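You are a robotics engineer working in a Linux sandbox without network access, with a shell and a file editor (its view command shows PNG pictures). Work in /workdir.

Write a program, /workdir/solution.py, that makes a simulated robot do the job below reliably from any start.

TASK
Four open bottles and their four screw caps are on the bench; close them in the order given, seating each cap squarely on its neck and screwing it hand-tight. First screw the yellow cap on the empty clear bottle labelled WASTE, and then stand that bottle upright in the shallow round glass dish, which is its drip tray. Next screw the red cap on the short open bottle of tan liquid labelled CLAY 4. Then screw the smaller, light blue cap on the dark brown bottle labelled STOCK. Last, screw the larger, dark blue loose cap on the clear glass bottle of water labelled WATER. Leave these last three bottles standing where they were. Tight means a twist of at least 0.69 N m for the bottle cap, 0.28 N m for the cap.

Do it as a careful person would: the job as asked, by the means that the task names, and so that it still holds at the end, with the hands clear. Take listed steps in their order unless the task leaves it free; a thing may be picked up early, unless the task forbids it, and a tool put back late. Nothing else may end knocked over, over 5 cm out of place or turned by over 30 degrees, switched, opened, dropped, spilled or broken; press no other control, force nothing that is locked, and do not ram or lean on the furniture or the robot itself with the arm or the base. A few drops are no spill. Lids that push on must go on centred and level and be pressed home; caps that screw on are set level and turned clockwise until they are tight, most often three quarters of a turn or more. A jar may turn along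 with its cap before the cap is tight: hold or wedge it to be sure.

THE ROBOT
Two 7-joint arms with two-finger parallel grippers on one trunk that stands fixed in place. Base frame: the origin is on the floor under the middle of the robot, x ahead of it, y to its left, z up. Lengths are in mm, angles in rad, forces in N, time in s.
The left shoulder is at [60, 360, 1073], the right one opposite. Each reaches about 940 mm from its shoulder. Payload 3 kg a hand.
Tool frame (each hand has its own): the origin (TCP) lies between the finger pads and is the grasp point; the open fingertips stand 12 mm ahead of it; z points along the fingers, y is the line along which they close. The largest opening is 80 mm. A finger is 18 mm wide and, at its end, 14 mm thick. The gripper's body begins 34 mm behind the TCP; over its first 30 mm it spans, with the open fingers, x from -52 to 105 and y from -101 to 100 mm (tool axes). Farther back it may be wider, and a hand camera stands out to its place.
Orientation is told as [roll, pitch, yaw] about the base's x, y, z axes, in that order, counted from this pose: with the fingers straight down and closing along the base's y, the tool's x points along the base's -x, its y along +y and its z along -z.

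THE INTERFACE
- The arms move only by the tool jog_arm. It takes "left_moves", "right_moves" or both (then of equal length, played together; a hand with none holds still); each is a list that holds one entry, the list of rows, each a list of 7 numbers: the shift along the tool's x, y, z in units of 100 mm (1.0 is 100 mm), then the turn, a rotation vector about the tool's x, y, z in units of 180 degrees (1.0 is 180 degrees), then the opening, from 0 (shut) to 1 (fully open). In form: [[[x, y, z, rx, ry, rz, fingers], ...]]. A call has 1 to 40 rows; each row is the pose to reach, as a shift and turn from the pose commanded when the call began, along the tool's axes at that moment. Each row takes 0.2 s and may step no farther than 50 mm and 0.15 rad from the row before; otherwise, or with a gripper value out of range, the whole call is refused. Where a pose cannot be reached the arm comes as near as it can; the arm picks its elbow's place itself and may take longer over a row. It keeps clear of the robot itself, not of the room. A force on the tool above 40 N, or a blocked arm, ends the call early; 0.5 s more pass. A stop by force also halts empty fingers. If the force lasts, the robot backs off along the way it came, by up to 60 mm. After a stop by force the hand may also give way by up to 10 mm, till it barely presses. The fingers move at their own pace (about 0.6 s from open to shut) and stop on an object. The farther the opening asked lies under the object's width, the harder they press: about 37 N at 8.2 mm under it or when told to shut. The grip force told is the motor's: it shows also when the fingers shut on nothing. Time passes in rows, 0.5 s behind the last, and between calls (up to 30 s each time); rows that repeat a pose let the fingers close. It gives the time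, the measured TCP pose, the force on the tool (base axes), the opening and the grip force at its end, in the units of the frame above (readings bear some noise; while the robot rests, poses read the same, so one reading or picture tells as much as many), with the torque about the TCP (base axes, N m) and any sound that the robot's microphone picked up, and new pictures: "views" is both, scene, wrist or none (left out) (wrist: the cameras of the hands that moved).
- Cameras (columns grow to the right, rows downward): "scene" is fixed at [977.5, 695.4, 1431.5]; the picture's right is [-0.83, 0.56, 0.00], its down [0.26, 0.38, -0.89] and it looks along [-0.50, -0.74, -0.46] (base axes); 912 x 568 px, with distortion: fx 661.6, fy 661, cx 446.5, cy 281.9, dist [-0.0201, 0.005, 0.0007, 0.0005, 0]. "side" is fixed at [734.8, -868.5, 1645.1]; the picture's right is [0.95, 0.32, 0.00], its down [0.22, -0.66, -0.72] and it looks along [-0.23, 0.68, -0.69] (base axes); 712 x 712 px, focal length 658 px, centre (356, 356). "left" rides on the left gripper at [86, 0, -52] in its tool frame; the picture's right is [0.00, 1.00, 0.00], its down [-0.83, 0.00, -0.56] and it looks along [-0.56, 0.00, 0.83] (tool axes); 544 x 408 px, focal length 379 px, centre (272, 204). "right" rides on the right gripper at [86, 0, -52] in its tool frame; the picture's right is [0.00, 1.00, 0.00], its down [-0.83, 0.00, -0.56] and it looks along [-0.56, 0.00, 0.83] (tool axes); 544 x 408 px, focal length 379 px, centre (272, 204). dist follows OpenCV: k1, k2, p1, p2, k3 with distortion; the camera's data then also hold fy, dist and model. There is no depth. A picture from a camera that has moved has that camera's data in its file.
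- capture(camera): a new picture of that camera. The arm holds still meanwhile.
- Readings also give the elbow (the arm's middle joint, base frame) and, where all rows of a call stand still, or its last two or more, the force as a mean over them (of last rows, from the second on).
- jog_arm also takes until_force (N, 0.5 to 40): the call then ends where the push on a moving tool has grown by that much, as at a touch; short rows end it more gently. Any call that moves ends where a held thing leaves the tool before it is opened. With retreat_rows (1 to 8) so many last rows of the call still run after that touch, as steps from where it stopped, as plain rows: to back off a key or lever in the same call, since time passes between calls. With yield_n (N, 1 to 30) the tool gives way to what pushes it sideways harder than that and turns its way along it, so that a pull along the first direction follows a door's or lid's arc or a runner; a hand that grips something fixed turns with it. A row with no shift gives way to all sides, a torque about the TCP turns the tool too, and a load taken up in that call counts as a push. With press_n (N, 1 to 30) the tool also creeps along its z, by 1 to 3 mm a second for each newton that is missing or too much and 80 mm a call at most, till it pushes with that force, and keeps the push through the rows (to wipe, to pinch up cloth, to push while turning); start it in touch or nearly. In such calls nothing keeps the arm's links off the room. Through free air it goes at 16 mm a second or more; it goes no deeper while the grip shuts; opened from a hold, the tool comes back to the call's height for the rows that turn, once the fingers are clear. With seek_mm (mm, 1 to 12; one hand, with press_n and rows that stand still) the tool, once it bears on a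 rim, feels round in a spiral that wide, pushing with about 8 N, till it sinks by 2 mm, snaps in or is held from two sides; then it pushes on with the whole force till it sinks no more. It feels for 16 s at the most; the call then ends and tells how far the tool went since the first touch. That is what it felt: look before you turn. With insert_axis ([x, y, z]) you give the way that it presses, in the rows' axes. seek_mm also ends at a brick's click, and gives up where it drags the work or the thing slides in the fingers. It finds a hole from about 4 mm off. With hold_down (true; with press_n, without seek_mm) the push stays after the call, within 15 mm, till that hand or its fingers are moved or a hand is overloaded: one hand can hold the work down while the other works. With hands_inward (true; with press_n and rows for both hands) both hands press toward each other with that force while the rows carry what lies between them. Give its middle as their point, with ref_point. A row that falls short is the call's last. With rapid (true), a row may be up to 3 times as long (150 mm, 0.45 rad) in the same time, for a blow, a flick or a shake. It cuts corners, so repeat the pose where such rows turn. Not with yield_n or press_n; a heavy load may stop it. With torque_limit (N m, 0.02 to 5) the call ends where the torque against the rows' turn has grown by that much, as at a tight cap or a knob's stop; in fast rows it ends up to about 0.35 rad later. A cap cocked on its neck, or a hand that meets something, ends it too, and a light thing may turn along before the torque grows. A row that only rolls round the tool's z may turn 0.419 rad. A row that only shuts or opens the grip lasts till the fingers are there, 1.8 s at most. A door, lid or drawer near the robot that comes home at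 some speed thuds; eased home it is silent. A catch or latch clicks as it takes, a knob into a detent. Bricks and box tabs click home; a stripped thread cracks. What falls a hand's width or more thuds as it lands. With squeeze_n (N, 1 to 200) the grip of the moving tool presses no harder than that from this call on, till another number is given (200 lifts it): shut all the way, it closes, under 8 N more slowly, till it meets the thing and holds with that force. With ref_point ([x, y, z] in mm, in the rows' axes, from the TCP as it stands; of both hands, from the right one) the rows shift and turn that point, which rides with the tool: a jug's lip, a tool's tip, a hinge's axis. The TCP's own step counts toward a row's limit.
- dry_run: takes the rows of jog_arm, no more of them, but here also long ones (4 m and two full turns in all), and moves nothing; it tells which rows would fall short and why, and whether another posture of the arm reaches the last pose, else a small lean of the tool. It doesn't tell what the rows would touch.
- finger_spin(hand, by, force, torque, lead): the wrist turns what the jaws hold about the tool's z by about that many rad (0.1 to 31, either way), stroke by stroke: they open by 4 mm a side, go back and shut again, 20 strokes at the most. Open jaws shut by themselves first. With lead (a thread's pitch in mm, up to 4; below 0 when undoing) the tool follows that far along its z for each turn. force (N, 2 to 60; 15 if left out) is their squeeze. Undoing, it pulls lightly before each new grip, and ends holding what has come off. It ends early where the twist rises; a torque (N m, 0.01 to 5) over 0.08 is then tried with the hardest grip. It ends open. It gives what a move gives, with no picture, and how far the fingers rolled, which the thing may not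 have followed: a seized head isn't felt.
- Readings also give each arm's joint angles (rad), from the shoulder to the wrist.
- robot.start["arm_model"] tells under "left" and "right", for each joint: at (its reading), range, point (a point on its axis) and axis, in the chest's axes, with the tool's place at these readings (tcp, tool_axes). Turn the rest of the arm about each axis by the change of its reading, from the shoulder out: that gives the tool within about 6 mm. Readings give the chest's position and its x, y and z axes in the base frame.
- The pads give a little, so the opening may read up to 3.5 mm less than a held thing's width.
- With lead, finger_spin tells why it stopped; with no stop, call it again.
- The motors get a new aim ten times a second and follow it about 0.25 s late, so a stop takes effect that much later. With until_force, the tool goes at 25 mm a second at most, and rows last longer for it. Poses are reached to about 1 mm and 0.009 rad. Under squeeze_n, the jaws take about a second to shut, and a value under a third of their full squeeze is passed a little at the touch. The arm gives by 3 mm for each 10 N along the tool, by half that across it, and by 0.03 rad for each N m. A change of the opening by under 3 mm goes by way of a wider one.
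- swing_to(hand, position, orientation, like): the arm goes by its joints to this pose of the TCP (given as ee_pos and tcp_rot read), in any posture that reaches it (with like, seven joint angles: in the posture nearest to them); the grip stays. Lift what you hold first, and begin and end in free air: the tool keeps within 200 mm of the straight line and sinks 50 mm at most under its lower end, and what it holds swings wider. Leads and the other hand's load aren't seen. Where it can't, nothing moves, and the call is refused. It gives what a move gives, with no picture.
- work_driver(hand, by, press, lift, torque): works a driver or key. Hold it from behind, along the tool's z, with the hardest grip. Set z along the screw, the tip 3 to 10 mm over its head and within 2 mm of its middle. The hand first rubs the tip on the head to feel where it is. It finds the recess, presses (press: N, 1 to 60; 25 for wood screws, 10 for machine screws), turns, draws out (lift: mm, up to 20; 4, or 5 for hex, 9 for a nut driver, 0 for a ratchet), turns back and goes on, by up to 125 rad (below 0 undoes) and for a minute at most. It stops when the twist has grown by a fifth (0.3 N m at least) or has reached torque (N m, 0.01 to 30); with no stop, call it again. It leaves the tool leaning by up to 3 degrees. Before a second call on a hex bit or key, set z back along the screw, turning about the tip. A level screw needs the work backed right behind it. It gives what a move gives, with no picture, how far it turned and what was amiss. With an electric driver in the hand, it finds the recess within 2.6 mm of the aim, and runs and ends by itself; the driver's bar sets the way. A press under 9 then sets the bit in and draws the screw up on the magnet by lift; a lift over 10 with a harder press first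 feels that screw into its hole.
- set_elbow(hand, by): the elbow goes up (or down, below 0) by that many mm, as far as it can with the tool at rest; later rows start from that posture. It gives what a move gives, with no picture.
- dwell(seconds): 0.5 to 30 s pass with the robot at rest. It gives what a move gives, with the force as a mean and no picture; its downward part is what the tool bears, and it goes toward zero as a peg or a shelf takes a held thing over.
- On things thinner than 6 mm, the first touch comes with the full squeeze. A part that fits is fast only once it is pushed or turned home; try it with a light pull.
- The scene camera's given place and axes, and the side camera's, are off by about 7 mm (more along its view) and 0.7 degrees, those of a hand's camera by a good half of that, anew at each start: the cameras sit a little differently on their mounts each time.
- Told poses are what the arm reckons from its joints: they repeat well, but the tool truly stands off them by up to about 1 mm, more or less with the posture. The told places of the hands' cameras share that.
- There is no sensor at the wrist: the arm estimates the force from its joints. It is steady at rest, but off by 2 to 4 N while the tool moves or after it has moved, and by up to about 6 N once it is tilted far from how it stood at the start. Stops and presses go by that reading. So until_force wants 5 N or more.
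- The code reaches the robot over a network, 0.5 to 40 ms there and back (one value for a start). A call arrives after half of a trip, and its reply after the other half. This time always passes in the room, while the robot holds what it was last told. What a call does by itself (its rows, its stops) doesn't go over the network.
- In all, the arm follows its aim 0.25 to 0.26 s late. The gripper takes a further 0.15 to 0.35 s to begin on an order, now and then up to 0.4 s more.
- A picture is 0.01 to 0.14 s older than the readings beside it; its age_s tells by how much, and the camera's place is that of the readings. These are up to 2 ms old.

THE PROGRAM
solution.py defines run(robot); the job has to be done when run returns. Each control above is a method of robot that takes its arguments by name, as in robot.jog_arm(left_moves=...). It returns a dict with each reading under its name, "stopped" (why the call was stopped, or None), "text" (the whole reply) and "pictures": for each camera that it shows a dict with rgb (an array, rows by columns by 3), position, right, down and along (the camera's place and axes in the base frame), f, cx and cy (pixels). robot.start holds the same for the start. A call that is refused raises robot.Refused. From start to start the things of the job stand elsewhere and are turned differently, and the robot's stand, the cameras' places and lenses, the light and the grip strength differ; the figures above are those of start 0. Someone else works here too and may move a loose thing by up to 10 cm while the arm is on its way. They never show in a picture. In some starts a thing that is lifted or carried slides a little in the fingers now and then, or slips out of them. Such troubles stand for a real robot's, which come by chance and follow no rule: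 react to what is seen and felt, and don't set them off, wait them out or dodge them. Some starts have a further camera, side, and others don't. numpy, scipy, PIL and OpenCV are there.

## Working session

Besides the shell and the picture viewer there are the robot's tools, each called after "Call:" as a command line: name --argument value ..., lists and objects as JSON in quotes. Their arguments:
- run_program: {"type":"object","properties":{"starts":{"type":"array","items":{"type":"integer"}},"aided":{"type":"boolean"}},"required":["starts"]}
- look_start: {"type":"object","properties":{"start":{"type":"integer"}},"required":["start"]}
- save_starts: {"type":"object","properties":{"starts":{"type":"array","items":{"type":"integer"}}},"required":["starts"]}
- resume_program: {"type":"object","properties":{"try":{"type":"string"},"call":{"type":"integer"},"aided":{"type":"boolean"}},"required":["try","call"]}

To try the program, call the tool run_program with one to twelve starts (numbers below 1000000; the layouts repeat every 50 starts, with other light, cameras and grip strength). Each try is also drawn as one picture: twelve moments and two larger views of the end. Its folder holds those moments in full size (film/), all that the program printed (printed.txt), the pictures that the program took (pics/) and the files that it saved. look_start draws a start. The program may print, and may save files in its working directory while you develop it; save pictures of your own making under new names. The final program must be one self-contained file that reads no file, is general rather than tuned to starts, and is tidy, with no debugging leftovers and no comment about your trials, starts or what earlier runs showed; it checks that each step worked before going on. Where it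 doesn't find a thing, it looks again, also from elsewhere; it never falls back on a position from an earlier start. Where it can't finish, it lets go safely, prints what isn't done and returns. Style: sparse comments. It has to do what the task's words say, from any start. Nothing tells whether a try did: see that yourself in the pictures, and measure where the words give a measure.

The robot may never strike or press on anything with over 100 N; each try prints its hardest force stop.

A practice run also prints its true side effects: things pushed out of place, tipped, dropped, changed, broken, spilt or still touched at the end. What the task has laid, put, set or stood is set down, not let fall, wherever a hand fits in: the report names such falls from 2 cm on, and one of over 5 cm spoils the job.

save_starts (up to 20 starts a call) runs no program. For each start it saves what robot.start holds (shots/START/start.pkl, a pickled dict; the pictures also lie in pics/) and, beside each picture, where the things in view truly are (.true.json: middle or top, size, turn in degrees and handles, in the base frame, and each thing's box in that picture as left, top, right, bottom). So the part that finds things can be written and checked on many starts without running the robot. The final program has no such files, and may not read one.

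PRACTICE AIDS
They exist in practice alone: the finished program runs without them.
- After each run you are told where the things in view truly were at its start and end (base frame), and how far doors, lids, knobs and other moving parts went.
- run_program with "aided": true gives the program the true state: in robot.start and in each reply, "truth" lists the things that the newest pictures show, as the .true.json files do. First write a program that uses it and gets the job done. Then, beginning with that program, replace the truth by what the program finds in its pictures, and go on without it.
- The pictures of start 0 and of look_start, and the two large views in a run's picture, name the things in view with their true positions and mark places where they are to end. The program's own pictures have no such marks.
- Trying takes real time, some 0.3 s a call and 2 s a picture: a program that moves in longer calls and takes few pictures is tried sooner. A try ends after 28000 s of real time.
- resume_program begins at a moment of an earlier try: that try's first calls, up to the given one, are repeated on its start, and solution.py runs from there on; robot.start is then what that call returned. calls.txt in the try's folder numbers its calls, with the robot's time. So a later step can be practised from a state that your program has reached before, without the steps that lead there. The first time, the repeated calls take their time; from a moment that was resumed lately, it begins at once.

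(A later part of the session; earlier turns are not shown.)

View /workdir/v/m.png

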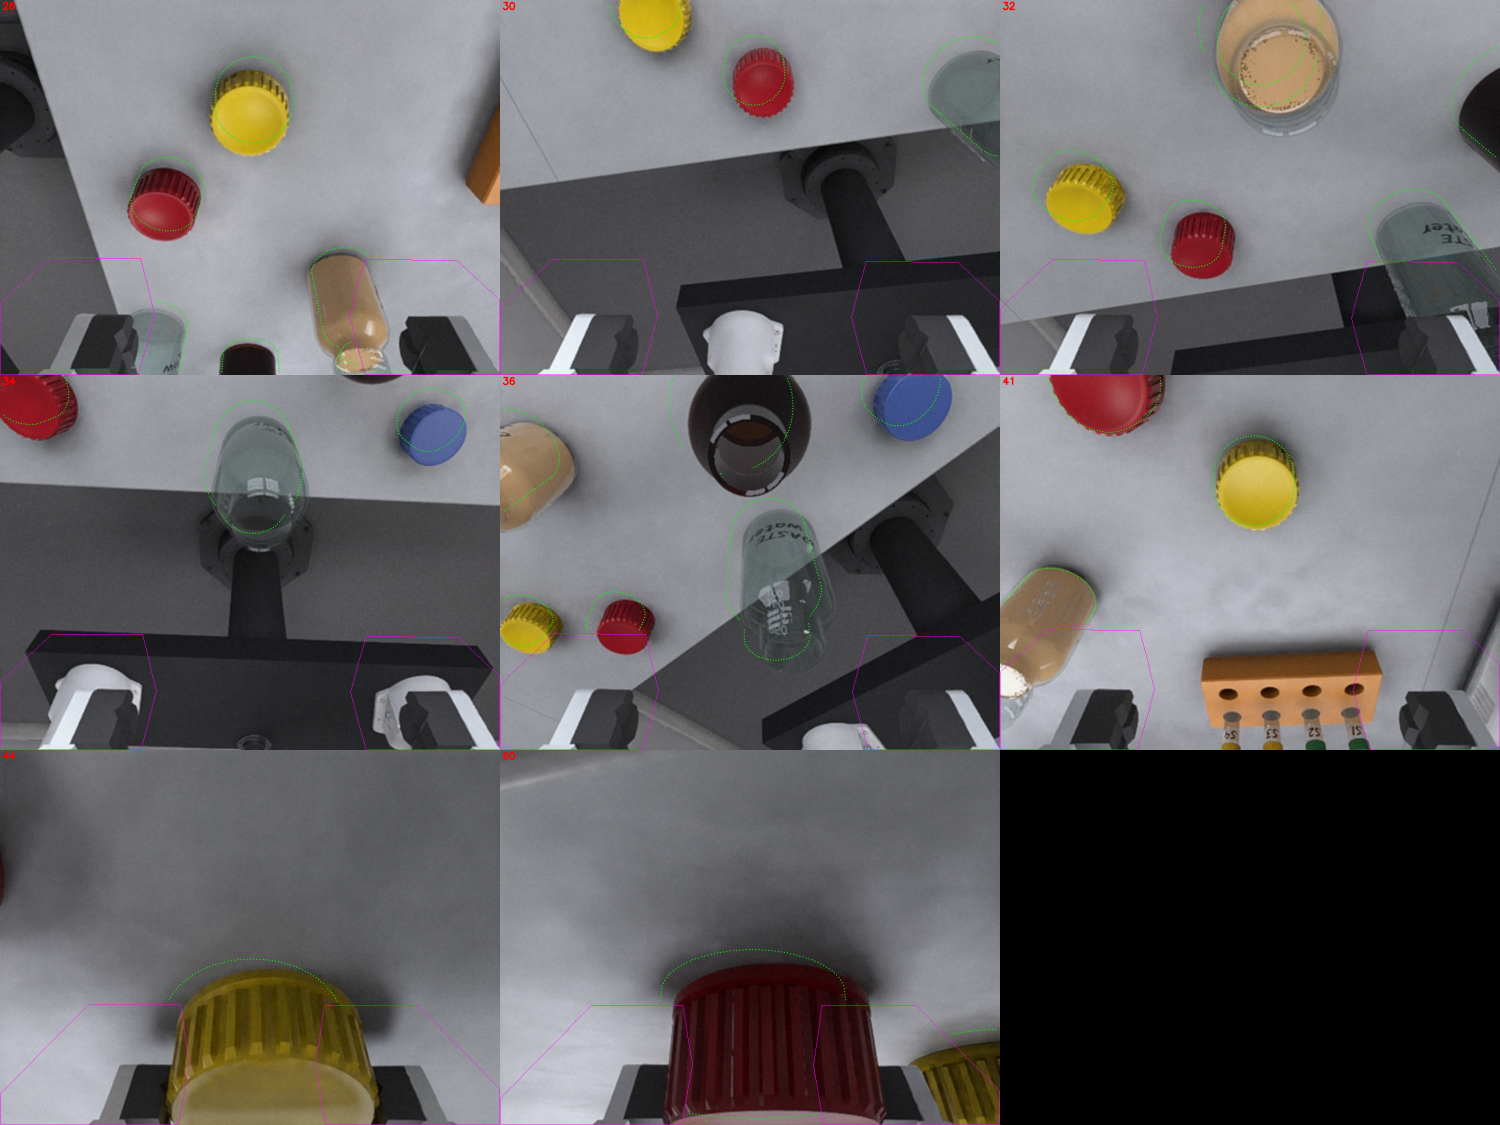

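```bash
cd /workdir && ls . src dev runs && wc -l src/* && cat build.sh && cat src/p0_head.py src/p1_vision.py
```

```text
.:
__pycache__
build.sh
dev
lg.sh
mont.py
pics
runs
shots
solution.py
src
start0
summ.py
v

dev:
base0.py
col.py
dbg.py
e1.py
e2.py
e3.py
e4.py
e5.py
handview.py
kin0.py
lv.py
ov.py
shapes.pkl
sl.py
sv.py
t1.py
tb.py
tp.py
tq.py
tv.py
vis0.py

runs:
003_start0
004_start0
005_start0
006_start0
007_start0
007_start10
007_start16
007_start18
007_start2
007_start20
007_start27
007_start29
008_start0
008_start1
009_start0
009_start10
009_start2
009_start3
009_start4
009_start5
009_start6
009_start7
009_start8
009_start9

src:
p0_head.py
p1_vision.py
p2_kin.py
p3_plan.py
p4_arm.py
p5_scene.py
p6_job.py
   59 src/p0_head.py
  357 src/p1_vision.py
   84 src/p2_kin.py
  318 src/p3_plan.py
  205 src/p4_arm.py
  127 src/p5_scene.py
  353 src/p6_job.py
 1503 total
#!/bin/bash
cd /workdir; cat src/p[0-9]_*.py > solution.py; for f in "$@"; do cat dev/$f.py >> solution.py; done; python3 -m py_compile solution.py && wc -l solution.py
"""Screws four caps on four bottles and stands the waste bottle in its dish."""
import heapq
import math
from collections import namedtuple

import cv2
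import numpy as np
from scipy import ndimage
from scipy.spatial import cKDTree
from scipy.spatial.transform import Rotation as Rot

BENCH = 900.0
UP = np.array([0.0, 0.0, 1.0])
TOOL_DOWN = np.diag([-1.0, 1.0, -1.0])

# Things are bodies of revolution. A profile lists (radius, height); a single pair is a visible ring.
# A colour is a box of log(red / green), log(blue / green) and brightness, against the bench's grey.
Kind = namedtuple('Kind', 'radius height colour body neck ring', defaults=(None, None))
GLASS = [(33.5, 0.6), (35.0, 5.0), (34.9, 96.5), (32.6, 100.0), (29.3, 107.0)]
GLASS_NECK = [(21.6, 120.0), (20.6, 140.1)]
WIDE_CAP = [(28.2, 0.6), (27.0, 20.7), (25.7, 24.7)]
KINDS = {
    'yellow cap': Kind(28.5, 26, ((0.0, 0.3), (-4.0, -0.55), (0.2, 9)), WIDE_CAP),
    'red cap': Kind(28.5, 31, ((0.45, 4.0), (-0.08, 0.5), (0.15, 9)), [(28.1, 0.4), (27.0, 25.9), (25.9, 29.6)]),
    'light blue cap': Kind(23.5, 26, ((-0.45, -0.08), (0.25, 0.66), (0.25, 9)), [(23.6, 0.7), (23.5, 25.1)]),
    'dark blue cap': Kind(28.5, 26, ((-0.8, 0.0), (0.55, 4.0), (0.15, 9)), WIDE_CAP),
    'CLAY 4 bottle': Kind(32, 114, ((0.07, 0.28), (-0.42, -0.09), (0.4, 9)),
                          [(29.2, 3.8), (30.0, 5.3), (29.3, 68.6), (27.9, 73.9)],
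                          [(21.8, 96.0), (20.6, 114.3)], [(18.7, 92.2)]),
    'STOCK bottle': Kind(35, 136, ((0.04, 1.0), (-0.15, 0.15), (0.0, 0.42)),
                         [(33.9, 2.5), (35.0, 4.9), (34.7, 85.6), (32.6, 93.0)], [(18.3, 112.0), (18.3, 136.1)]),
    'WASTE bottle': Kind(35, 140, ((-0.2, -0.04), (-0.09, -0.012), (0.2, 1.3)), GLASS, GLASS_NECK),
    'WATER bottle': Kind(35, 140, ((-0.2, -0.035), (-0.02, 0.05), (0.3, 1.6)), GLASS, GLASS_NECK, [(32.8, 77.1)]),
    'dish': Kind(44, 14, None, None, None, [(43.3, 15.0)]),
}


def unit(v):
    return v / np.maximum(np.linalg.norm(v, axis=-1, keepdims=True), 1e-9)


def dot(a, b):
    return (a * b).sum(-1)


def wrap(a):
    return (a + math.pi) % (2 * math.pi) - math.pi


def heading(angle):
    return np.array([math.cos(angle), math.sin(angle)])


def above(xy, height):
    return np.array([xy[0], xy[1], BENCH + height])


def distance(a, b):
    return float(np.hypot(a[0] - b[0], a[1] - b[1]))


class Thing:
    def __init__(self, name, xy=None):
        self.name, self.kind, self.xy = name, KINDS[name], xy
        self.foot = 0.0
        self.cap, self.cap_level = None, 0.0

    @property
    def top(self):
        return self.foot + (self.cap_level + self.cap.kind.height if self.cap else self.kind.height)

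    def profiles(self):
        kind = self.kind
        head = [(r, z + self.cap_level) for r, z in self.cap.kind.body] if self.cap else kind.neck
        ring = None if self.cap and kind.ring and kind.ring[0][1] > self.cap_level - 10 else kind.ring
        return [p for p in (kind.body, head, ring) if p]

    def cylinders(self):
        """The solid as (radius, top) pairs."""
        if not self.kind.neck:
            return [(self.kind.radius, self.top)]
        head = self.cap.kind.radius if self.cap else self.kind.neck[0][0] + 1
        return [(self.kind.radius, self.foot + self.kind.height - 32), (head, self.top)]

    def at(self, xy):
        twin = Thing(self.name, np.array(xy, float))
        twin.foot, twin.cap, twin.cap_level = self.foot, self.cap, self.cap_level
        return twin


def contour(profile, foot, eye):
    """The closed curve on a convex profile that an eye above it sees as its outline."""
    r, z = np.array(profile).T
    phi = np.linspace(0, 2 * math.pi, 73)
    radial = np.stack([np.cos(phi), np.sin(phi), 0 * phi], 1)
    sight = eye - foot
    k = np.argmax((r - (radial @ sight)[:, None]) / np.maximum(sight[2] - z, 1.0), 1)
    return foot + radial * r[k, None] + np.outer(z[k], UP)


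class View:
    """A hand camera's picture. mount, shared by the camera's views, corrects its told place."""

    def __init__(self, picture, mount, tcp, tool, opening):
        self.mount = mount
        self.told_place = np.array(picture['position'], float)
        self.told_axes = np.array([picture['right'], picture['down'], picture['along']], float)
        self.f, self.centre = picture['f'], np.array([picture['cx'], picture['cy']]) - 0.5
        rgb = np.asarray(picture['rgb'], np.float32)
        self.size = np.array(rgb.shape[1::-1])
        self.blocked = np.zeros(rgb.shape[:2], np.uint8)
        for side in (1, -1):
            finger = [(x, side * (opening / 2 + y), z) for x in (-13, 14)
                      for y, z in ((-7, 18), (20, 18), (-7, -34), (36, -34))]
            self.fill(self.blocked, tcp + np.array(finger) @ tool.T)
        soft = cv2.GaussianBlur(rgb, (0, 0), 1.5) + 1
        pixels = soft[::3, ::3][self.blocked[::3, ::3] == 0]
        pixels = pixels[pixels.min(1) >= 0.75 * np.percentile(pixels.min(1), 88)]
        grey = np.median(pixels, 0)
        self.image = cv2.GaussianBlur(rgb, (0, 0), 0.8) / grey
        soft = soft / grey + 0.03
        self.tone = np.dstack([np.log(soft[..., 0] / soft[..., 1]), np.log(soft[..., 2] / soft[..., 1]), soft.max(2)])

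    def pose(self, nudge=0.0):
        mount = self.mount + nudge
        return (self.told_place + mount[:3] @ self.told_axes,
                Rot.from_rotvec(mount[3:] / 500).as_matrix() @ self.told_axes)

    @property
    def eye(self):
        return self.told_place + self.mount[:3] @ self.told_axes

    def project(self, points, nudge=0.0):
        place, axes = self.pose(nudge)
        d = (points - place) @ axes.T
        return self.centre + np.clip(self.f * d[..., :2] / np.maximum(d[..., 2:], 1.0), -9e3, 9e3)

    def fill(self, mask, points, value=1):
        cv2.fillConvexPoly(mask, cv2.convexHull(np.rint(self.project(points)).astype(np.int32)), value)

    def lookup(self, image, uv, outside):
        cell = np.rint(uv).astype(int)
        inside = ((cell >= 3) & (cell < self.size - 3)).all(-1)
        cell = cell * inside[..., None]
        return np.where(inside, image[cell[..., 1], cell[..., 0]], outside)

    def coloured(self, colour):
        low, high = np.array(colour, np.float32).T
        return ((self.tone >= low) & (self.tone <= high)).all(2)

    def bare(self, things):
        """The plain areas that reach in between the things: bare bench."""
        soft = np.log(cv2.GaussianBlur(self.image, (0, 0), 1.2) + 0.1)
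        slope = np.hypot(cv2.Sobel(soft, -1, 1, 0), cv2.Sobel(soft, -1, 0, 1)).max(2) / 8
        plain = (slope < 0.016) & self.coloured(((-0.1, 0.1), (-0.1, 0.1), (0.5, 9))) & (self.blocked == 0)
        count, labels = cv2.connectedComponents(cv2.erode(plain.astype(np.uint8), np.ones((5, 5), np.uint8)))
        between = np.zeros_like(self.blocked)
        feet = np.array([above(thing.xy, 0) for thing in things])
        feet = feet[(feet - self.eye) @ self.told_axes[2] > 60]
        if len(feet) > 2:
            self.fill(between, feet)
        overlap = np.bincount(labels[between > 0], minlength=count)
        return (overlap[labels] > 300) & (labels > 0)

    def faces(self, thing):
        return (above(thing.xy, thing.top) - self.eye) @ self.told_axes[2] > 45

    def contours(self, thing):
        return [contour(p, above(thing.xy, thing.foot), self.eye) for p in thing.profiles()]

    def hidden(self, things, behind):
        """Pixels covered by the fingers and by the things in front of `behind`."""
        mask = self.blocked.copy()
        for thing in filter(self.faces, things):
            nearer = distance(thing.xy, self.eye) < distance(behind.xy, self.eye) and thing.foot > behind.foot - 50
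            if thing.name != behind.name and thing.kind.body and (nearer or thing.foot > behind.foot):
                for curve in self.contours(thing):
                    self.fill(mask, curve)
        return cv2.dilate(mask, np.ones((7, 7), np.uint8))

    def outline(self, thing, hidden):
        """Visible points on a thing's edges, their normals in the picture, and their share of all."""
        if not self.faces(thing):
            return np.zeros((0, 3)), np.zeros((0, 2)), 0.0
        profiles, curves = thing.profiles(), self.contours(thing)
        points, normals, total = [], [], 0
        for i, curve in enumerate(curves):
            uv = self.project(curve)
            length = np.r_[0, np.cumsum(np.linalg.norm(np.diff(uv, axis=0), axis=1))]
            t = np.interp(np.arange(0, length[-1] - 1, max(3, length[-1] / 200)), length, np.arange(len(uv)))
            j = t.astype(int)
            p = curve[j] + (t - j)[:, None] * (curve[j + 1] - curve[j])
            own = np.zeros_like(hidden)
            for k, other in enumerate(curves):
                if k != i and len(profiles[k]) > 1 and (len(profiles[i]) > 1 or thing.cap and k == 1):
                    if not (thing.cap and i == 1):
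                        self.fill(own, other)
            here = self.project(p)
            edge = self.lookup(cv2.dilate(own, np.ones((5, 5), np.uint8)), here, 0) == 0
            seen = edge & (self.lookup(hidden, here, 1) == 0)
            total += edge.sum()
            points.append(p[seen])
            normals.append((unit(uv[j + 1] - uv[j])[:, ::-1] * [1, -1])[seen])
        points = np.concatenate(points)
        return points, np.concatenate(normals), len(points) / max(total, 1)

    def edges(self, uv, normals, reach):
        """Offsets and strengths (0 to 1) of the edges that cross each normal within `reach` pixels."""
        steps = np.arange(-reach - 2, reach + 3)
        line = uv[:, None] + steps[:, None] * normals[:, None]
        along = (normals[:, ::-1] * [-1, 1])[:, None]
        strips = [cv2.remap(self.image, (line + k * along).astype(np.float32), None, cv2.INTER_LINEAR,
                            borderMode=cv2.BORDER_REPLICATE) for k in (-2, -1, 0, 1, 2)]
        mean = sum(strips) / 5
        slope = np.linalg.norm(mean[:, 2:] - mean[:, :-2], axis=2)
        askew = np.linalg.norm(strips[4] - strips[0], axis=2)[:, 2:-2] / 2
        left, mid, right = slope[:, :-2], slope[:, 1:-1], slope[:, 2:]
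        peak = (mid > left) & (mid >= right) & (askew < 0.5 * mid)
        shift = np.clip(0.5 * (left - right) / np.minimum(left - 2 * mid + right, -1e-6), -0.5, 0.5)
        return steps[2:-2] + shift, peak * np.clip((mid - 0.015) / 0.045, 0, 1)

    def evidence(self, thing, others):
        """(share of the thing in view, how well its edges show, how well its colour shows)."""
        hidden = self.hidden(others, thing)
        points, normals, share = self.outline(thing, hidden)
        if len(points) < 12:
            return 0.0, 0.0, 0.0
        offset, strength = self.edges(self.project(points), normals, 3)
        edge = (strength * np.exp(-0.5 * (offset / 1.5) ** 2)).max(1).mean()
        if not thing.kind.colour:
            return share, edge, 1.0
        core = np.zeros_like(hidden)
        self.fill(core, contour(thing.kind.body, above(thing.xy, thing.foot), self.eye))
        match = self.coloured(thing.kind.colour)
        if thing.cap:
            lid = np.zeros_like(hidden)
            self.fill(lid, self.contours(thing)[1])
            core, match = core | lid, np.where(lid, self.coloured(thing.cap.kind.colour), match)
        core = (core > 0) & (hidden == 0)
        return share, edge, (match & core).sum() / max(core.sum(), 1)


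def belief(thing, views, others):
    """(how much of the thing the views cover, 0 to 1 for how well it shows at its place)."""
    share, edge, colour = np.array([v.evidence(thing, others) for v in views]).T
    weight = share ** 2 / max((share ** 2).sum(), 1e-9)
    return share.max(), float(weight @ (edge * np.minimum(colour / 0.4, 1)))


def refine(things, views, others, reaches=(5, 3, 2, 2), mounts=()):
    """Fits the things' places, and the given camera mounts, to the edges in the views."""
    first = 2 * len(things)
    for reach in reaches:
        size = first + 6 * len(mounts)
        normal = np.diag(np.r_[np.full(first, 0.02), np.full(size - first, 0.4)])
        rhs = np.r_[np.zeros(first), -0.4 * np.ravel(mounts)]
        for view in views:
            slots = [first + 6 * k for k, m in enumerate(mounts) if m is view.mount]
            for i, thing in enumerate(things):
                points, normals, _ = view.outline(thing, view.hidden(others, thing))
                if len(points) < 12:
                    continue
                uv = view.project(points)
                offset, strength = view.edges(uv, normals, reach)
                strength = strength / (1 + (3 * offset / reach) ** 2)
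                best = np.arange(len(uv)), strength.argmax(1)
                offset, weight = offset[best], strength[best]
                if (weight > 0).mean() < 0.35:
                    continue
                moved = [view.project(points + e) for e in np.eye(3)[:2]]
                columns = [2 * i, 2 * i + 1]
                for slot in slots:
                    moved += [view.project(points, e) for e in np.eye(6)]
                    columns += range(slot, slot + 6)
                jacobian = np.array([dot(m - uv, normals) for m in moved])
                normal[np.ix_(columns, columns)] += (jacobian * weight) @ jacobian.T
                rhs[columns] += jacobian @ (weight * offset)
        step = np.linalg.solve(normal, rhs)
        for i, thing in enumerate(things):
            thing.xy = thing.xy + step[2 * i:2 * i + 2]
        for k, mount in enumerate(mounts):
            mount += step[first + 6 * k:first + 6 * k + 6]


def snap(thing, views, others, span=18):
    """Moves a thing to the place nearby where most edges agree with its outline."""
    grid = np.mgrid[-span:span + 0.1:1.0, -span:span + 0.1:1.0].reshape(2, -1).T
    score = np.zeros(len(grid))
    for view in views:
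        points, normals, _ = view.outline(thing, view.hidden(others, thing))
        if len(points) < 12:
            continue
        uv = view.project(points)
        gain = np.array([dot(view.project(points + e) - uv, normals) for e in np.eye(3)[:2]])
        shifts = np.rint(grid @ gain).astype(int)
        reach = int(np.abs(shifts).max())
        strength = ndimage.gaussian_filter1d(view.edges(uv, normals, reach)[1], 1.2, axis=1)
        score += strength[np.arange(len(uv)), shifts + reach].sum(1)
    if score.max() > 0:
        thing.xy = thing.xy + grid[score.argmax()]


class Grid:
    """Square cells over the ground that the arms can cover."""

    def __init__(self, cell):
        self.cell, self.corner = cell, np.array([-100.0, -1150.0])
        self.shape = (int(1250 / cell), int(2300 / cell))
        self.xy = self.corner + cell * np.moveaxis(np.indices(self.shape), 0, -1)

    def level(self, height):
        return np.dstack([self.xy, np.full(self.shape, BENCH + height)])

    def index(self, xy):
        cell = np.clip(np.rint((xy[..., :2] - self.corner) / self.cell).astype(int), 0, np.array(self.shape) - 1)
        return cell[..., 0], cell[..., 1]


def candidates(thing, views, count):
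    """Likely places of a thing, by its colour or, if it has none, by its ring."""
    grid = Grid(5.0 if thing.kind.colour else 2.5)
    votes, looks = np.zeros(grid.shape), np.zeros(grid.shape)
    for view in views:
        if thing.kind.colour:
            low, high = thing.kind.body[0][1], thing.kind.body[-1][1]
            low = min(thing.kind.ring[0][1], high) - 30 if thing.kind.ring else low
            layers = [(thing.kind.colour, np.linspace(low, high, 5)[1:4])]
            if thing.cap:
                layers = [(thing.cap.kind.colour, thing.cap_level + np.array([6, 13, 20]))]
            for colour, heights in layers:
                blur = 0.45 * thing.kind.radius * view.f / (view.eye[2] - BENCH + 60)
                match = cv2.GaussianBlur(view.coloured(colour).astype(np.float32), (0, 0), blur)
                for height in heights:
                    uv = view.project(grid.level(thing.foot + height))
                    seen = view.lookup(view.blocked, uv, 1) == 0
                    votes += seen * view.lookup(match, uv, 0)
                    looks += seen
        else:
            radius, height = thing.kind.ring[0]
            grey = view.image.mean(2)
            line = np.abs(cv2.GaussianBlur(grey, (0, 0), 0.8) - cv2.GaussianBlur(grey, (0, 0), 2.5))
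            line = cv2.GaussianBlur(np.minimum(line, 0.04) / 0.04, (0, 0), 1.0)
            uv = view.project(grid.level(height))
            seen = (view.lookup(view.blocked, uv, 1) == 0).astype(np.float32)
            line = seen * view.lookup(line, uv, 0).astype(np.float32)
            r = grid.cell * np.hypot(*np.mgrid[-26:27, -26:27])
            ring, beside = np.abs(r - radius) < 2, np.abs(np.abs(r - radius) - 11) < 3
            kernel = (ring / ring.sum() - beside / beside.sum()).astype(np.float32)
            votes += 3 * cv2.filter2D(line, -1, kernel)
            looks += 3 * cv2.filter2D(seen, -1, (ring / ring.sum()).astype(np.float32))
    score = votes / (looks + 2)
    peaks = (score == ndimage.maximum_filter(score, int(45 / grid.cell))) & (score > 0.04)
    return grid.xy[peaks][np.argsort(-score[peaks])[:count]]


def find(thing, views, others, allowed=lambda xy: True):
    """The best supported (place, belief) of a thing in the views; other things' places are taken."""
    best = (None, 0.0)
    places = [xy for xy in candidates(thing, views, 30) if allowed(xy)]
    for xy in places[:4]:
        twin = thing.at(xy)
        snap(twin, views, others)
        refine([twin], views, others, (4, 2))
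        covered, score = belief(twin, views, others)
        taken = any(o.name != thing.name and o.kind.body and distance(o.xy, twin.xy) < 35 for o in others)
        if covered > 0.5 and not taken and score > best[1]:
            best = (twin.xy, score)
    return best


class Bench:
    """Where the bench's top is, and how high other gear may stand on it."""
    LEVELS = np.arange(0, 141, 10.0)

    def __init__(self):
        self.grid = Grid(10.0)
        self.voxels = np.array([self.grid.level(height) for height in self.LEVELS], np.float32)
        self.empty, self.seen, self.cluttered = (np.zeros(self.voxels.shape[:3], bool) for _ in range(3))
        self.top = self.height = None

    def learn(self, views, things):
        """Space is empty where bare bench shows behind it."""
        masks = [view.bare(things) for view in views]
        if self.top is None:
            self.top = self.behind_edge(np.any([view.lookup(bare, view.project(self.voxels[0]), False)
                                                for view, bare in zip(views, masks)], 0))
        for view, bare in zip(views, masks):
            known = np.zeros_like(view.blocked)
            for thing in filter(view.faces, things):
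                halo = [(thing.kind.radius + 18, 0), (thing.kind.radius + 6, thing.top - thing.foot)]
                view.fill(known, contour(halo, above(thing.xy, thing.foot), view.eye))
            sorts = np.select([view.blocked > 0, bare, known > 0], [0, 1, 2], 3).astype(np.uint8)
            sort = view.lookup(sorts, view.project(self.voxels), 0)
            self.seen |= sort > 0
            self.empty |= sort == 1
            self.cluttered |= sort == 3
        for thing in things:
            if thing.foot < 5:
                self.empty[:, np.linalg.norm(self.grid.xy - thing.xy, axis=2) < thing.kind.radius + 28] = True
        self.height = self.heights()

    def behind_edge(self, bare):
        hull = cv2.convexHull(self.grid.xy[bare].astype(np.float32))
        corners = cv2.approxPolyDP(hull, 12, True)[:, 0]
        sides = np.roll(corners, -1, 0) - corners
        inward = unit(sides[:, ::-1] * [-1, 1])
        inward *= np.sign(dot(corners.mean(0) - corners, inward))[:, None]
        front = np.argmax(np.linalg.norm(sides, axis=1) * dot(unit(corners + sides / 2), inward))
        return (self.grid.xy - corners[front]) @ inward[front] > -5

    def heights(self):
        solid = self.top & ~self.empty & (self.cluttered | ~self.seen)
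        footprint = ndimage.binary_opening(solid[0], np.ones((3, 3)))
        solid &= ndimage.distance_transform_edt(~footprint) < 9
        height = (solid * (self.LEVELS + 5)[:, None, None]).max(0)
        return np.where(ndimage.binary_erosion(footprint & solid[-1], iterations=4), 215.0, height)
```

```bash
cd /workdir && cat src/p2_kin.py src/p3_plan.py
```

```text
def twist_between(a, b, axis):
    return np.arctan2(dot(np.cross(a, b), axis), dot(a, b) - dot(a, axis) * dot(b, axis))


class Chain:
    """Kinematics of one arm, from the model that the robot tells."""

    def __init__(self, model, start):
        chest = np.array(start['chest axes']).T
        origin = np.array(start['chest position'])
        self.at = np.array(model['at'])
        self.lo, self.hi = np.array(model['range']).T
        self.point = np.array(model['point']) @ chest.T + origin
        self.axis = unit(np.array(model['axis']) @ chest.T)
        self.tcp = chest @ model['tcp'] + origin
        self.tool = chest @ np.array(model['tool_axes']).T
        P, A = self.point, self.axis
        self.shoulder = P[0]
        upper, fore = P[3] - P[0], P[4] - P[3]
        self.upper, self.fore = np.linalg.norm(upper), np.linalg.norm(fore)
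        self.upper_skew = math.acos(abs(unit(upper) @ A[2]))
        self.fore_skew = math.acos(abs(unit(fore) @ A[4]))
        self.wrist = self.tool.T @ (P[5] - self.tcp)
        self.a6, self.a7 = self.tool.T @ A[5], self.tool.T @ A[6]
        self.sign = np.sign([upper @ A[2], np.cross(upper, fore) @ A[3], fore @ A[4]])
        self.zero = self.at - self.twists(list(A), self.tool[:, 0])

    @staticmethod
    def twists(axes, tool_x):
        a = [np.array([0.0, 1.0, 0.0])] + axes + [tool_x]
        return np.stack([twist_between(a[i], a[i + 2], a[i + 1]) for i in range(7)], -1)

    def forward(self, q):
        R, t, points, axes = np.eye(3), np.zeros(3), [], []
        for p, a, d in zip(self.point, self.axis, np.asarray(q) - self.at):
            points.append(R @ p + t)
            axes.append(R @ a)
            turn = Rot.from_rotvec(a * d).as_matrix()
            t = t + R @ (p - turn @ p)
            R = R @ turn
        return R @ self.tcp + t, R @ self.tool, np.array(points), np.array(axes)

    def postures(self, p, R, n=60):
        """All sampled joint solutions for a tool pose, each with its margin to the limits."""
        q7 = np.linspace(self.lo[6], self.hi[6], n)
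        back = Rot.from_rotvec(np.outer(self.at[6] - q7, self.a7))
        wrist = p + back.apply(self.wrist) @ R.T
        a6 = back.apply(self.a6) @ R.T
        line = wrist - self.shoulder
        d = np.linalg.norm(line, axis=1)
        line = line / d[:, None]
        at_wrist = np.arccos(np.clip((d * d + self.fore ** 2 - self.upper ** 2) / (2 * d * self.fore), -1, 1))
        at_shoulder = np.arccos(np.clip((d * d + self.upper ** 2 - self.fore ** 2) / (2 * d * self.upper), -1, 1))
        e1 = unit(line - dot(line, a6)[:, None] * a6)
        e2 = np.cross(a6, e1)
        c = np.cos(at_wrist + self.fore_skew) / np.maximum(dot(line, e1), 1e-6)
        ok = np.tile((c < 1) & (d < self.upper + self.fore), 2)
        s = np.sqrt(np.maximum(1 - c * c, 0))
        a5 = np.concatenate([c[:, None] * e1 + k * s[:, None] * e2 for k in (1, -1)])[ok]
        line, a6 = np.tile(line, (2, 1))[ok], np.tile(a6, (2, 1))[ok]
        lean = np.tile(at_shoulder + self.upper_skew, 2)[ok, None]
        side = -unit(a5 - dot(a5, line)[:, None] * line)
        a3 = np.cos(lean) * line + np.sin(lean) * side
        a4 = np.cross(side, line)
        a1 = np.broadcast_to(self.axis[0], a3.shape)
        a7 = np.broadcast_to(R @ self.a7, a3.shape)
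        a2 = unit(np.cross(a1, a3))
        s3, s4, s5 = self.sign
        q = np.concatenate([self.twists([a1, k * a2, s3 * a3, s4 * a4, s5 * a5, a6, a7], R[:, 0]) for k in (1, -1)])
        mid = (self.lo + self.hi) / 2
        q = mid + wrap(q + self.zero - mid)
        margin = np.minimum(q - self.lo, self.hi - q).min(1) if len(q) else np.zeros(0)
        return q[margin > 0], margin[margin > 0]

    def balls(self, q):
        """Spheres (centres, radii) that cover the elbow, the forearm and the wrist."""
        tcp, tool, points, axes = self.forward(q)
        elbow, wrist = points[3], points[4]
        start = wrist - dot(wrist - elbow, axes[4]) * axes[4]
        centres = [elbow, *np.linspace(start, wrist, 5)[1:], wrist + 70 * axes[5], wrist - 70 * axes[5],
                   tcp - 215 * tool[:, 2], tcp - 150 * tool[:, 2]]
        return np.array(centres), np.array([95, 75, 75, 75, 60, 55, 55, 58, 50])


def box_points(x, y, z, pitch=8):
    axes = [np.linspace(a, b, int((b - a) / pitch) + 2) for a, b in (x, y, z)]
    points = np.stack(np.meshgrid(*axes, indexing='ij'), -1)
    shell = np.ones(points.shape[:3], bool)
    shell[1:-1, 1:-1, 1:-1] = False
    return points[shell]


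CAMERA_AXES = np.array([[0.83, 0, 0.56], [0, 1, 0], [-0.56, 0, 0.83]])
PALM = np.concatenate([
    box_points((-20, 20), (-102, 102), (-55, -34)),
    box_points((-26, 26), (-104, 104), (-125, -55), 13),
    box_points((-33, 33), (-93, 93), (-152, -112), 14),
    box_points((-52, -28), (-17, 17), (-82, -45), 5),
    box_points((-13, 13), (-13, 13), (-13, 13), 4) @ CAMERA_AXES + [94, 0, -65],
    np.linspace((30, 0, -88), (80, 0, -68), 8),
    [(45 * math.cos(a), 45 * math.sin(a), z) for a in np.arange(0, 6.28, 0.314) for z in range(-260, -109, 15)]])
FINGER = np.concatenate([box_points((-9.5, 9.5), (0, 15), (-7, 12)), box_points((-10, 10), (4, 22), (-20, -7)),
                         box_points((-11, 11), (10, 27), (-34, -20))])

OPEN = 80.0
BITE = 4.0
HOLD_SHORT = 5.0
YAW_STEP = math.radians(10)
TILTS = np.radians([0, -10, 10, -20, 20, -28, 28])
TUMBLE = np.radians([-35, 55])
WRIST_REACH = (215.0, 703.0)

Stroke = namedtuple('Stroke', 'arm tilt first last')
Hold = namedtuple('Hold', 'arm azimuth height standoff posture')
Route = namedtuple('Route', 'arm tilt offset lift path')


def hand_points(tcp, tool, opening=OPEN):
    finger = FINGER + [0, opening / 2, 0]
    return tcp + np.concatenate([PALM, finger, finger * [1, -1, 1]]) @ tool.T


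def from_above(yaw, tilt=0.0):
    return Rot.from_euler('xyz', [0, tilt, yaw]).as_matrix() @ TOOL_DOWN


def from_side(azimuth):
    ahead = np.r_[heading(azimuth), 0]
    return np.stack([UP, np.cross(ahead, UP), ahead], 1)


def hold_pose(xy, hold, back=HOLD_SHORT, height=None):
    return above(xy - back * heading(hold.azimuth), height or hold.height), from_side(hold.azimuth)


def hold_way(xy, hold):
    """The poses of a holding hand: high up, where it sees the bottle, down beside it, round it."""
    stations = [(90, 300), (90, 220), (hold.standoff, 205), (hold.standoff, 130), (hold.standoff, hold.height)]
    return [hold_pose(xy, hold, *station) for station in stations] + [hold_pose(xy, hold)]


def longest_run(flags):
    edges = np.flatnonzero(np.diff(np.r_[0, np.asarray(flags, int), 0])).reshape(-1, 2)
    return max(edges, key=lambda run: run[1] - run[0], default=(0, 0))


class Planner:
    """Chooses grips, holds and routes that keep clear of the things and of the bench's other gear."""

    def __init__(self, arms, bench):
        self.arms, self.bench = arms, bench
        self.obstacles = []

    def without(self, things, *left_out):
        self.obstacles = [t for t in things if t.name not in [x.name for x in left_out]]
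        return self

    def gaps(self, points):
        gap = points[:, 2] - BENCH - self.bench.height[self.bench.grid.index(points)]
        for thing in self.obstacles:
            radial = np.hypot(points[:, 0] - thing.xy[0], points[:, 1] - thing.xy[1])
            for radius, top in thing.cylinders():
                gap = np.minimum(gap, np.maximum(radial - radius, points[:, 2] - BENCH - top))
        return gap

    def clear(self, tcp, tool, opening=OPEN, margin=3.5):
        return self.gaps(hand_points(tcp, tool, opening)).min() >= margin

    def stroke(self, arm, xy, height, tilt, hold=None):
        """The longest clockwise sweep of a hand that grips from above."""
        yaws = arm.bearing(xy) + arm.yaw_offsets()
        tcp = above(xy, height)
        if hold:
            other = cKDTree(hand_points(*hold_pose(xy, hold)))
            centres, radii = hold.arm.chain.balls(hold.posture[-1])

        def free(yaw):
            tool = from_above(yaw, tilt)
            if not (arm.reaches(tcp, tool) and arm.reaches(tcp + 45 * UP, tool, 8) and self.clear(tcp, tool, 72)):
                return False
            if not hold:
                return True
            posture = arm.natural(tcp, tool)
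            if posture is None or other.query(hand_points(tcp, tool), distance_upper_bound=9)[0].min() < 8:
                return False
            own, sizes = arm.chain.balls(posture)
            return (np.linalg.norm(own[:, None] - centres, axis=2) - sizes[:, None] - radii).min() > 25

        start, end = longest_run([free(yaw) for yaw in yaws])
        return Stroke(arm, tilt, yaws[end - 1], yaws[start]) if end > start else None

    def best_stroke(self, arms, xy, height, hold=None, least=0.6):
        best, best_worth = None, -math.inf
        for tilt in TILTS:
            if best_worth >= 2.0 - 4 * abs(tilt):
                break
            for arm in arms:
                stroke = self.stroke(arm, xy, height, tilt, hold)
                if stroke and stroke.first - stroke.last >= least:
                    worth = min(stroke.first - stroke.last, 2.0) - 4 * abs(tilt)
                    if worth > best_worth:
                        best, best_worth = stroke, worth
        return best

    def grip_yaw(self, arm, thing, tilt):
        """The handiest yaw for taking a thing from above, or None."""
        tcp = above(thing.xy, thing.top - BITE)
        worth = {}
        for offset in arm.yaw_offsets():
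            yaw = arm.bearing(thing.xy) + offset
            tool = from_above(yaw, tilt)
            if arm.reaches(tcp, tool) and arm.reaches(above(thing.xy, 160), tool, 8):
                points = hand_points(tcp, tool, 72)
                gaps = self.gaps(points)
                if gaps.min() >= 3.5:
                    worth[yaw] = gaps[gaps < points[:, 2] - BENCH].min(initial=20) - abs(offset)
        return max(worth, key=worth.get, default=None)

    def capping(self, cap, bottle, things):
        """The yaw for taking a cap and the stroke for starting it on the bottle, or None."""
        height = bottle.kind.height
        for tilt in TILTS:
            for arm in sorted(self.arms, key=lambda arm: max(arm.range_to(cap.xy), arm.range_to(bottle.xy))):
                yaw = self.without(things, cap).grip_yaw(arm, cap, tilt)
                stroke = yaw is not None and self.without(things, cap, bottle).stroke(arm, bottle.xy, height, tilt)
                if stroke and stroke.first - stroke.last > 0.8:
                    return yaw, stroke
        return None

    def holds(self, arm, xy):
        """Level grips round a bottle's body, the roomiest first."""
        found = []
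        for azimuth in arm.bearing(xy) + np.radians(np.arange(-100, 101, 8)):
            for height in (58.0, 68.0):
                hold = Hold(arm, azimuth, height, 0, None)
                tcp, tool = hold_pose(xy, hold)
                if distance(tcp - 207 * tool[:, 2], arm.chain.shoulder) > WRIST_REACH[1]:
                    break
                room = []
                for back in (HOLD_SHORT, 22, 40, 58):
                    points = hand_points(*hold_pose(xy, hold, back))
                    gaps = self.gaps(points)
                    if gaps.min() < 4.5:
                        break
                    room.append(gaps[gaps < points[:, 2] - BENCH].min(initial=25))
                    hold = hold._replace(standoff=back)
                if len(room) < 2:
                    continue
                postures, margin = self.hold_postures(xy, hold)
                if margin > 0.15:
                    worth = min(room) / 25 + hold.standoff / 58 + 2 * min(margin, 0.5)
                    found.append((worth, hold._replace(posture=postures)))
                break
        return [hold for _, hold in sorted(found, key=lambda pair: -pair[0])]

    def hold_postures(self, xy, hold):
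        """Joint angles on the way down and in, and their least margin to the limits."""
        chain = hold.arm.chain
        options = [chain.postures(*pose, 120) for pose in hold_way(xy, hold)]
        best = (None, 0.0)
        if not all(len(q) for q, _ in options):
            return best
        for q, margin in sorted(zip(*options[-1]), key=lambda pair: abs(pair[0][2]))[:8]:
            postures = [q]
            for others, margins in options[-2::-1]:
                steps = np.linalg.norm(others - postures[0], axis=1)
                k = steps.argmin()
                margin = min(margin, margins[k]) if steps[k] < 0.7 else 0
                postures.insert(0, others[k])
            margin = min(margin, q[3] - 0.6, q[5]) - 0.1 * abs(q[2])
            if margin > best[1]:
                centres, radii = chain.balls(q)
                if centres[0, 2] > BENCH + 200 and (self.gaps(centres) - radii)[:-2].min() > 12:
                    best = (postures, margin)
        return best

    def tightening(self, bottle, xy):
        """A hold for one hand and a stroke for the other, with the bottle at xy."""
        height = bottle.top - BITE
        for turner in sorted(self.arms, key=lambda arm: arm.range_to(xy)):
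            holder = next(arm for arm in self.arms if arm is not turner)
            if turner.range_to(xy) > 890:
                continue
            for hold in self.holds(holder, xy)[:4]:
                stroke = self.best_stroke([turner], xy, height, hold)
                if stroke:
                    return hold, stroke
        return None

    def room(self, thing, lift=0.0):
        """For each cell, the gap round a thing whose foot is there at this height."""
        grid = self.bench.grid
        gap = grid.cell * ndimage.distance_transform_edt(self.bench.top & (self.bench.height <= max(lift - 8, 0)))
        gap -= grid.cell / 2
        for other in self.obstacles:
            if other.top > lift - 8:
                gap = np.minimum(gap, np.linalg.norm(grid.xy - other.xy, axis=2) - other.kind.radius)
        return gap - thing.kind.radius

    def spots(self, thing, near, spacing=2):
        """Roomy places on the bare bench, nearest first."""
        grid = self.bench.grid
        places = grid.xy[::spacing, ::spacing][self.room(thing)[::spacing, ::spacing] > 25]
        return places[np.argsort(np.linalg.norm(places - near, axis=1))]

    def path(self, start, goal, room):
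        """A short way through the cells with room, which prefers wide gaps."""
        grid = self.bench.grid
        toll = np.where(room > 4, 1 + (np.maximum(32 - room, 0) / 9) ** 2, math.inf)
        first, last = (tuple(int(i) for i in grid.index(np.asarray(p))) for p in (start, goal))
        for i, j in (first, last):
            patch = toll[i - 1:i + 2, j - 1:j + 2]
            patch[:] = np.minimum(patch, 30)
        queue, came = [(0.0, first, None)], {}
        while queue and last not in came:
            cost, cell, parent = heapq.heappop(queue)
            if cell in came:
                continue
            came[cell] = parent
            for di, dj in ((1, 0), (0, 1), (-1, 0), (0, -1), (1, 1), (1, -1), (-1, 1), (-1, -1)):
                to = (cell[0] + di, cell[1] + dj)
                if to not in came and 0 <= to[0] < grid.shape[0] and 0 <= to[1] < grid.shape[1] and toll[to] < 99:
                    heapq.heappush(queue, (cost + math.hypot(di, dj) * toll[to], to, cell))
        if last not in came:
            return None
        cells = [last]
        while came[cells[-1]]:
            cells.append(came[cells[-1]])
        path = np.array([start] + [grid.xy[c] for c in cells[-2:0:-1]] + [goal])
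        for _ in range(3):
            path[1:-1] = (path[:-2] + 2 * path[1:-1] + path[2:]) / 4
        return path

    def route(self, thing, goal, arms, least_lift=10.0):
        """How one of the arms can carry a thing to the goal, as low and as upright as may be."""
        height = thing.top - BITE
        width = 2 * thing.cylinders()[-1][0]
        for lift in (least_lift, 42.0, 160.0):
            room = self.room(thing, lift)
            for tilt in TILTS:
                for arm in arms:
                    ranges = np.linalg.norm(self.bench.grid.xy - arm.chain.shoulder[:2], axis=2)
                    ends = [arm.range_to(thing.xy), arm.range_to(goal)]
                    path = None
                    for offset in sorted(arm.yaw_offsets(), key=abs):
                        poses = [(above(xy, height), from_above(arm.bearing(xy) + offset, tilt))
                                 for xy in (thing.xy, goal)]
                        if not all(arm.reaches(p, R) and arm.reaches(p + max(lift, 45) * UP, R, 8)
                                   and self.clear(p, R, 72) for p, R in poses):
                            continue
                        if path is None:
                            span = (ranges < max(*ends, 740) + 5) & (ranges > min(*ends, 430) - 5)
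                            path = self.path(thing.xy, goal, np.where(span, room, 0))
                        if path is None:
                            break
                        if all(self.clear(above(xy, height + lift), from_above(arm.bearing(xy) + offset, tilt), width)
                               for xy in path):
                            return Route(arm, tilt, offset, lift, path)
        return None

    def ferry(self, arm, goal, yaw, height):
        """Poses that bring the cap in the hand to the goal over bare bench, no higher than need be."""
        cap = arm.load
        _, _, level, offset, tilt = arm.station()
        path = self.path(arm.tcp[:2], goal, np.maximum(self.room(cap) - 15, 5))
        offsets = np.linspace(offset, yaw - arm.bearing(goal), len(path))
        load = box_points((-28, 28), (-28, 28), (-30, -29))
        level, way = level + 20, []
        for k, (xy, offset) in enumerate(zip(path, offsets)):
            while level < max(height, 195):
                tcp, tool = above(xy, level), from_above(arm.bearing(xy) + offset, tilt)
                if self.clear(tcp, tool, arm.width, 14) and self.gaps(tcp + load).min() > 10:
                    break
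                level += 10
            way += [arm.within_reach(arm.bearing(path[j]), arm.range_to(path[j]), level, offsets[j], tilt)
                    for j in (max(k - 1, 0), k)]
        return way + [arm.within_reach(arm.bearing(goal), arm.range_to(goal), max(height, level), offsets[-1], tilt)]

    def fallen_grip(self, tcp, axis):
        """Arm, yaw and tilt for taking a cap across its axis, or None."""
        for tilt in np.r_[TILTS, -0.6, 0.7]:
            for arm in sorted(self.arms, key=lambda arm: arm.range_to(tcp)):
                offsets = arm.yaw_offsets()
                if abs(axis[2]) < 0.99:
                    first = (math.atan2(axis[1], axis[0]) - arm.bearing(tcp) - offsets[0]) % math.pi
                    offsets = np.arange(offsets[0] + first, offsets[-1], math.pi)
                for yaw in arm.bearing(tcp) + np.array(sorted(offsets, key=abs)):
                    if arm.reaches(tcp + 100 * UP, from_above(yaw, tilt)) and self.clear(tcp, from_above(yaw, tilt)):
                        return arm, yaw, tilt
        return None

    def tumbling_spot(self, arm, cap):
        """A place and a yaw at which the hand can tilt through a right angle close to the bench."""
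        for xy in self.spots(cap, cap.xy):
            yaw = arm.bearing(xy) - arm.side * math.pi
            poses = [(above(xy, 24), from_above(yaw, tilt)) for tilt in np.linspace(*TUMBLE, 5)]
            if all(arm.reaches(p + 80 * UP, R) and self.clear(p, R) and arm.natural(p, R) is not None
                   for p, R in poses):
                return xy, yaw
        return None
```

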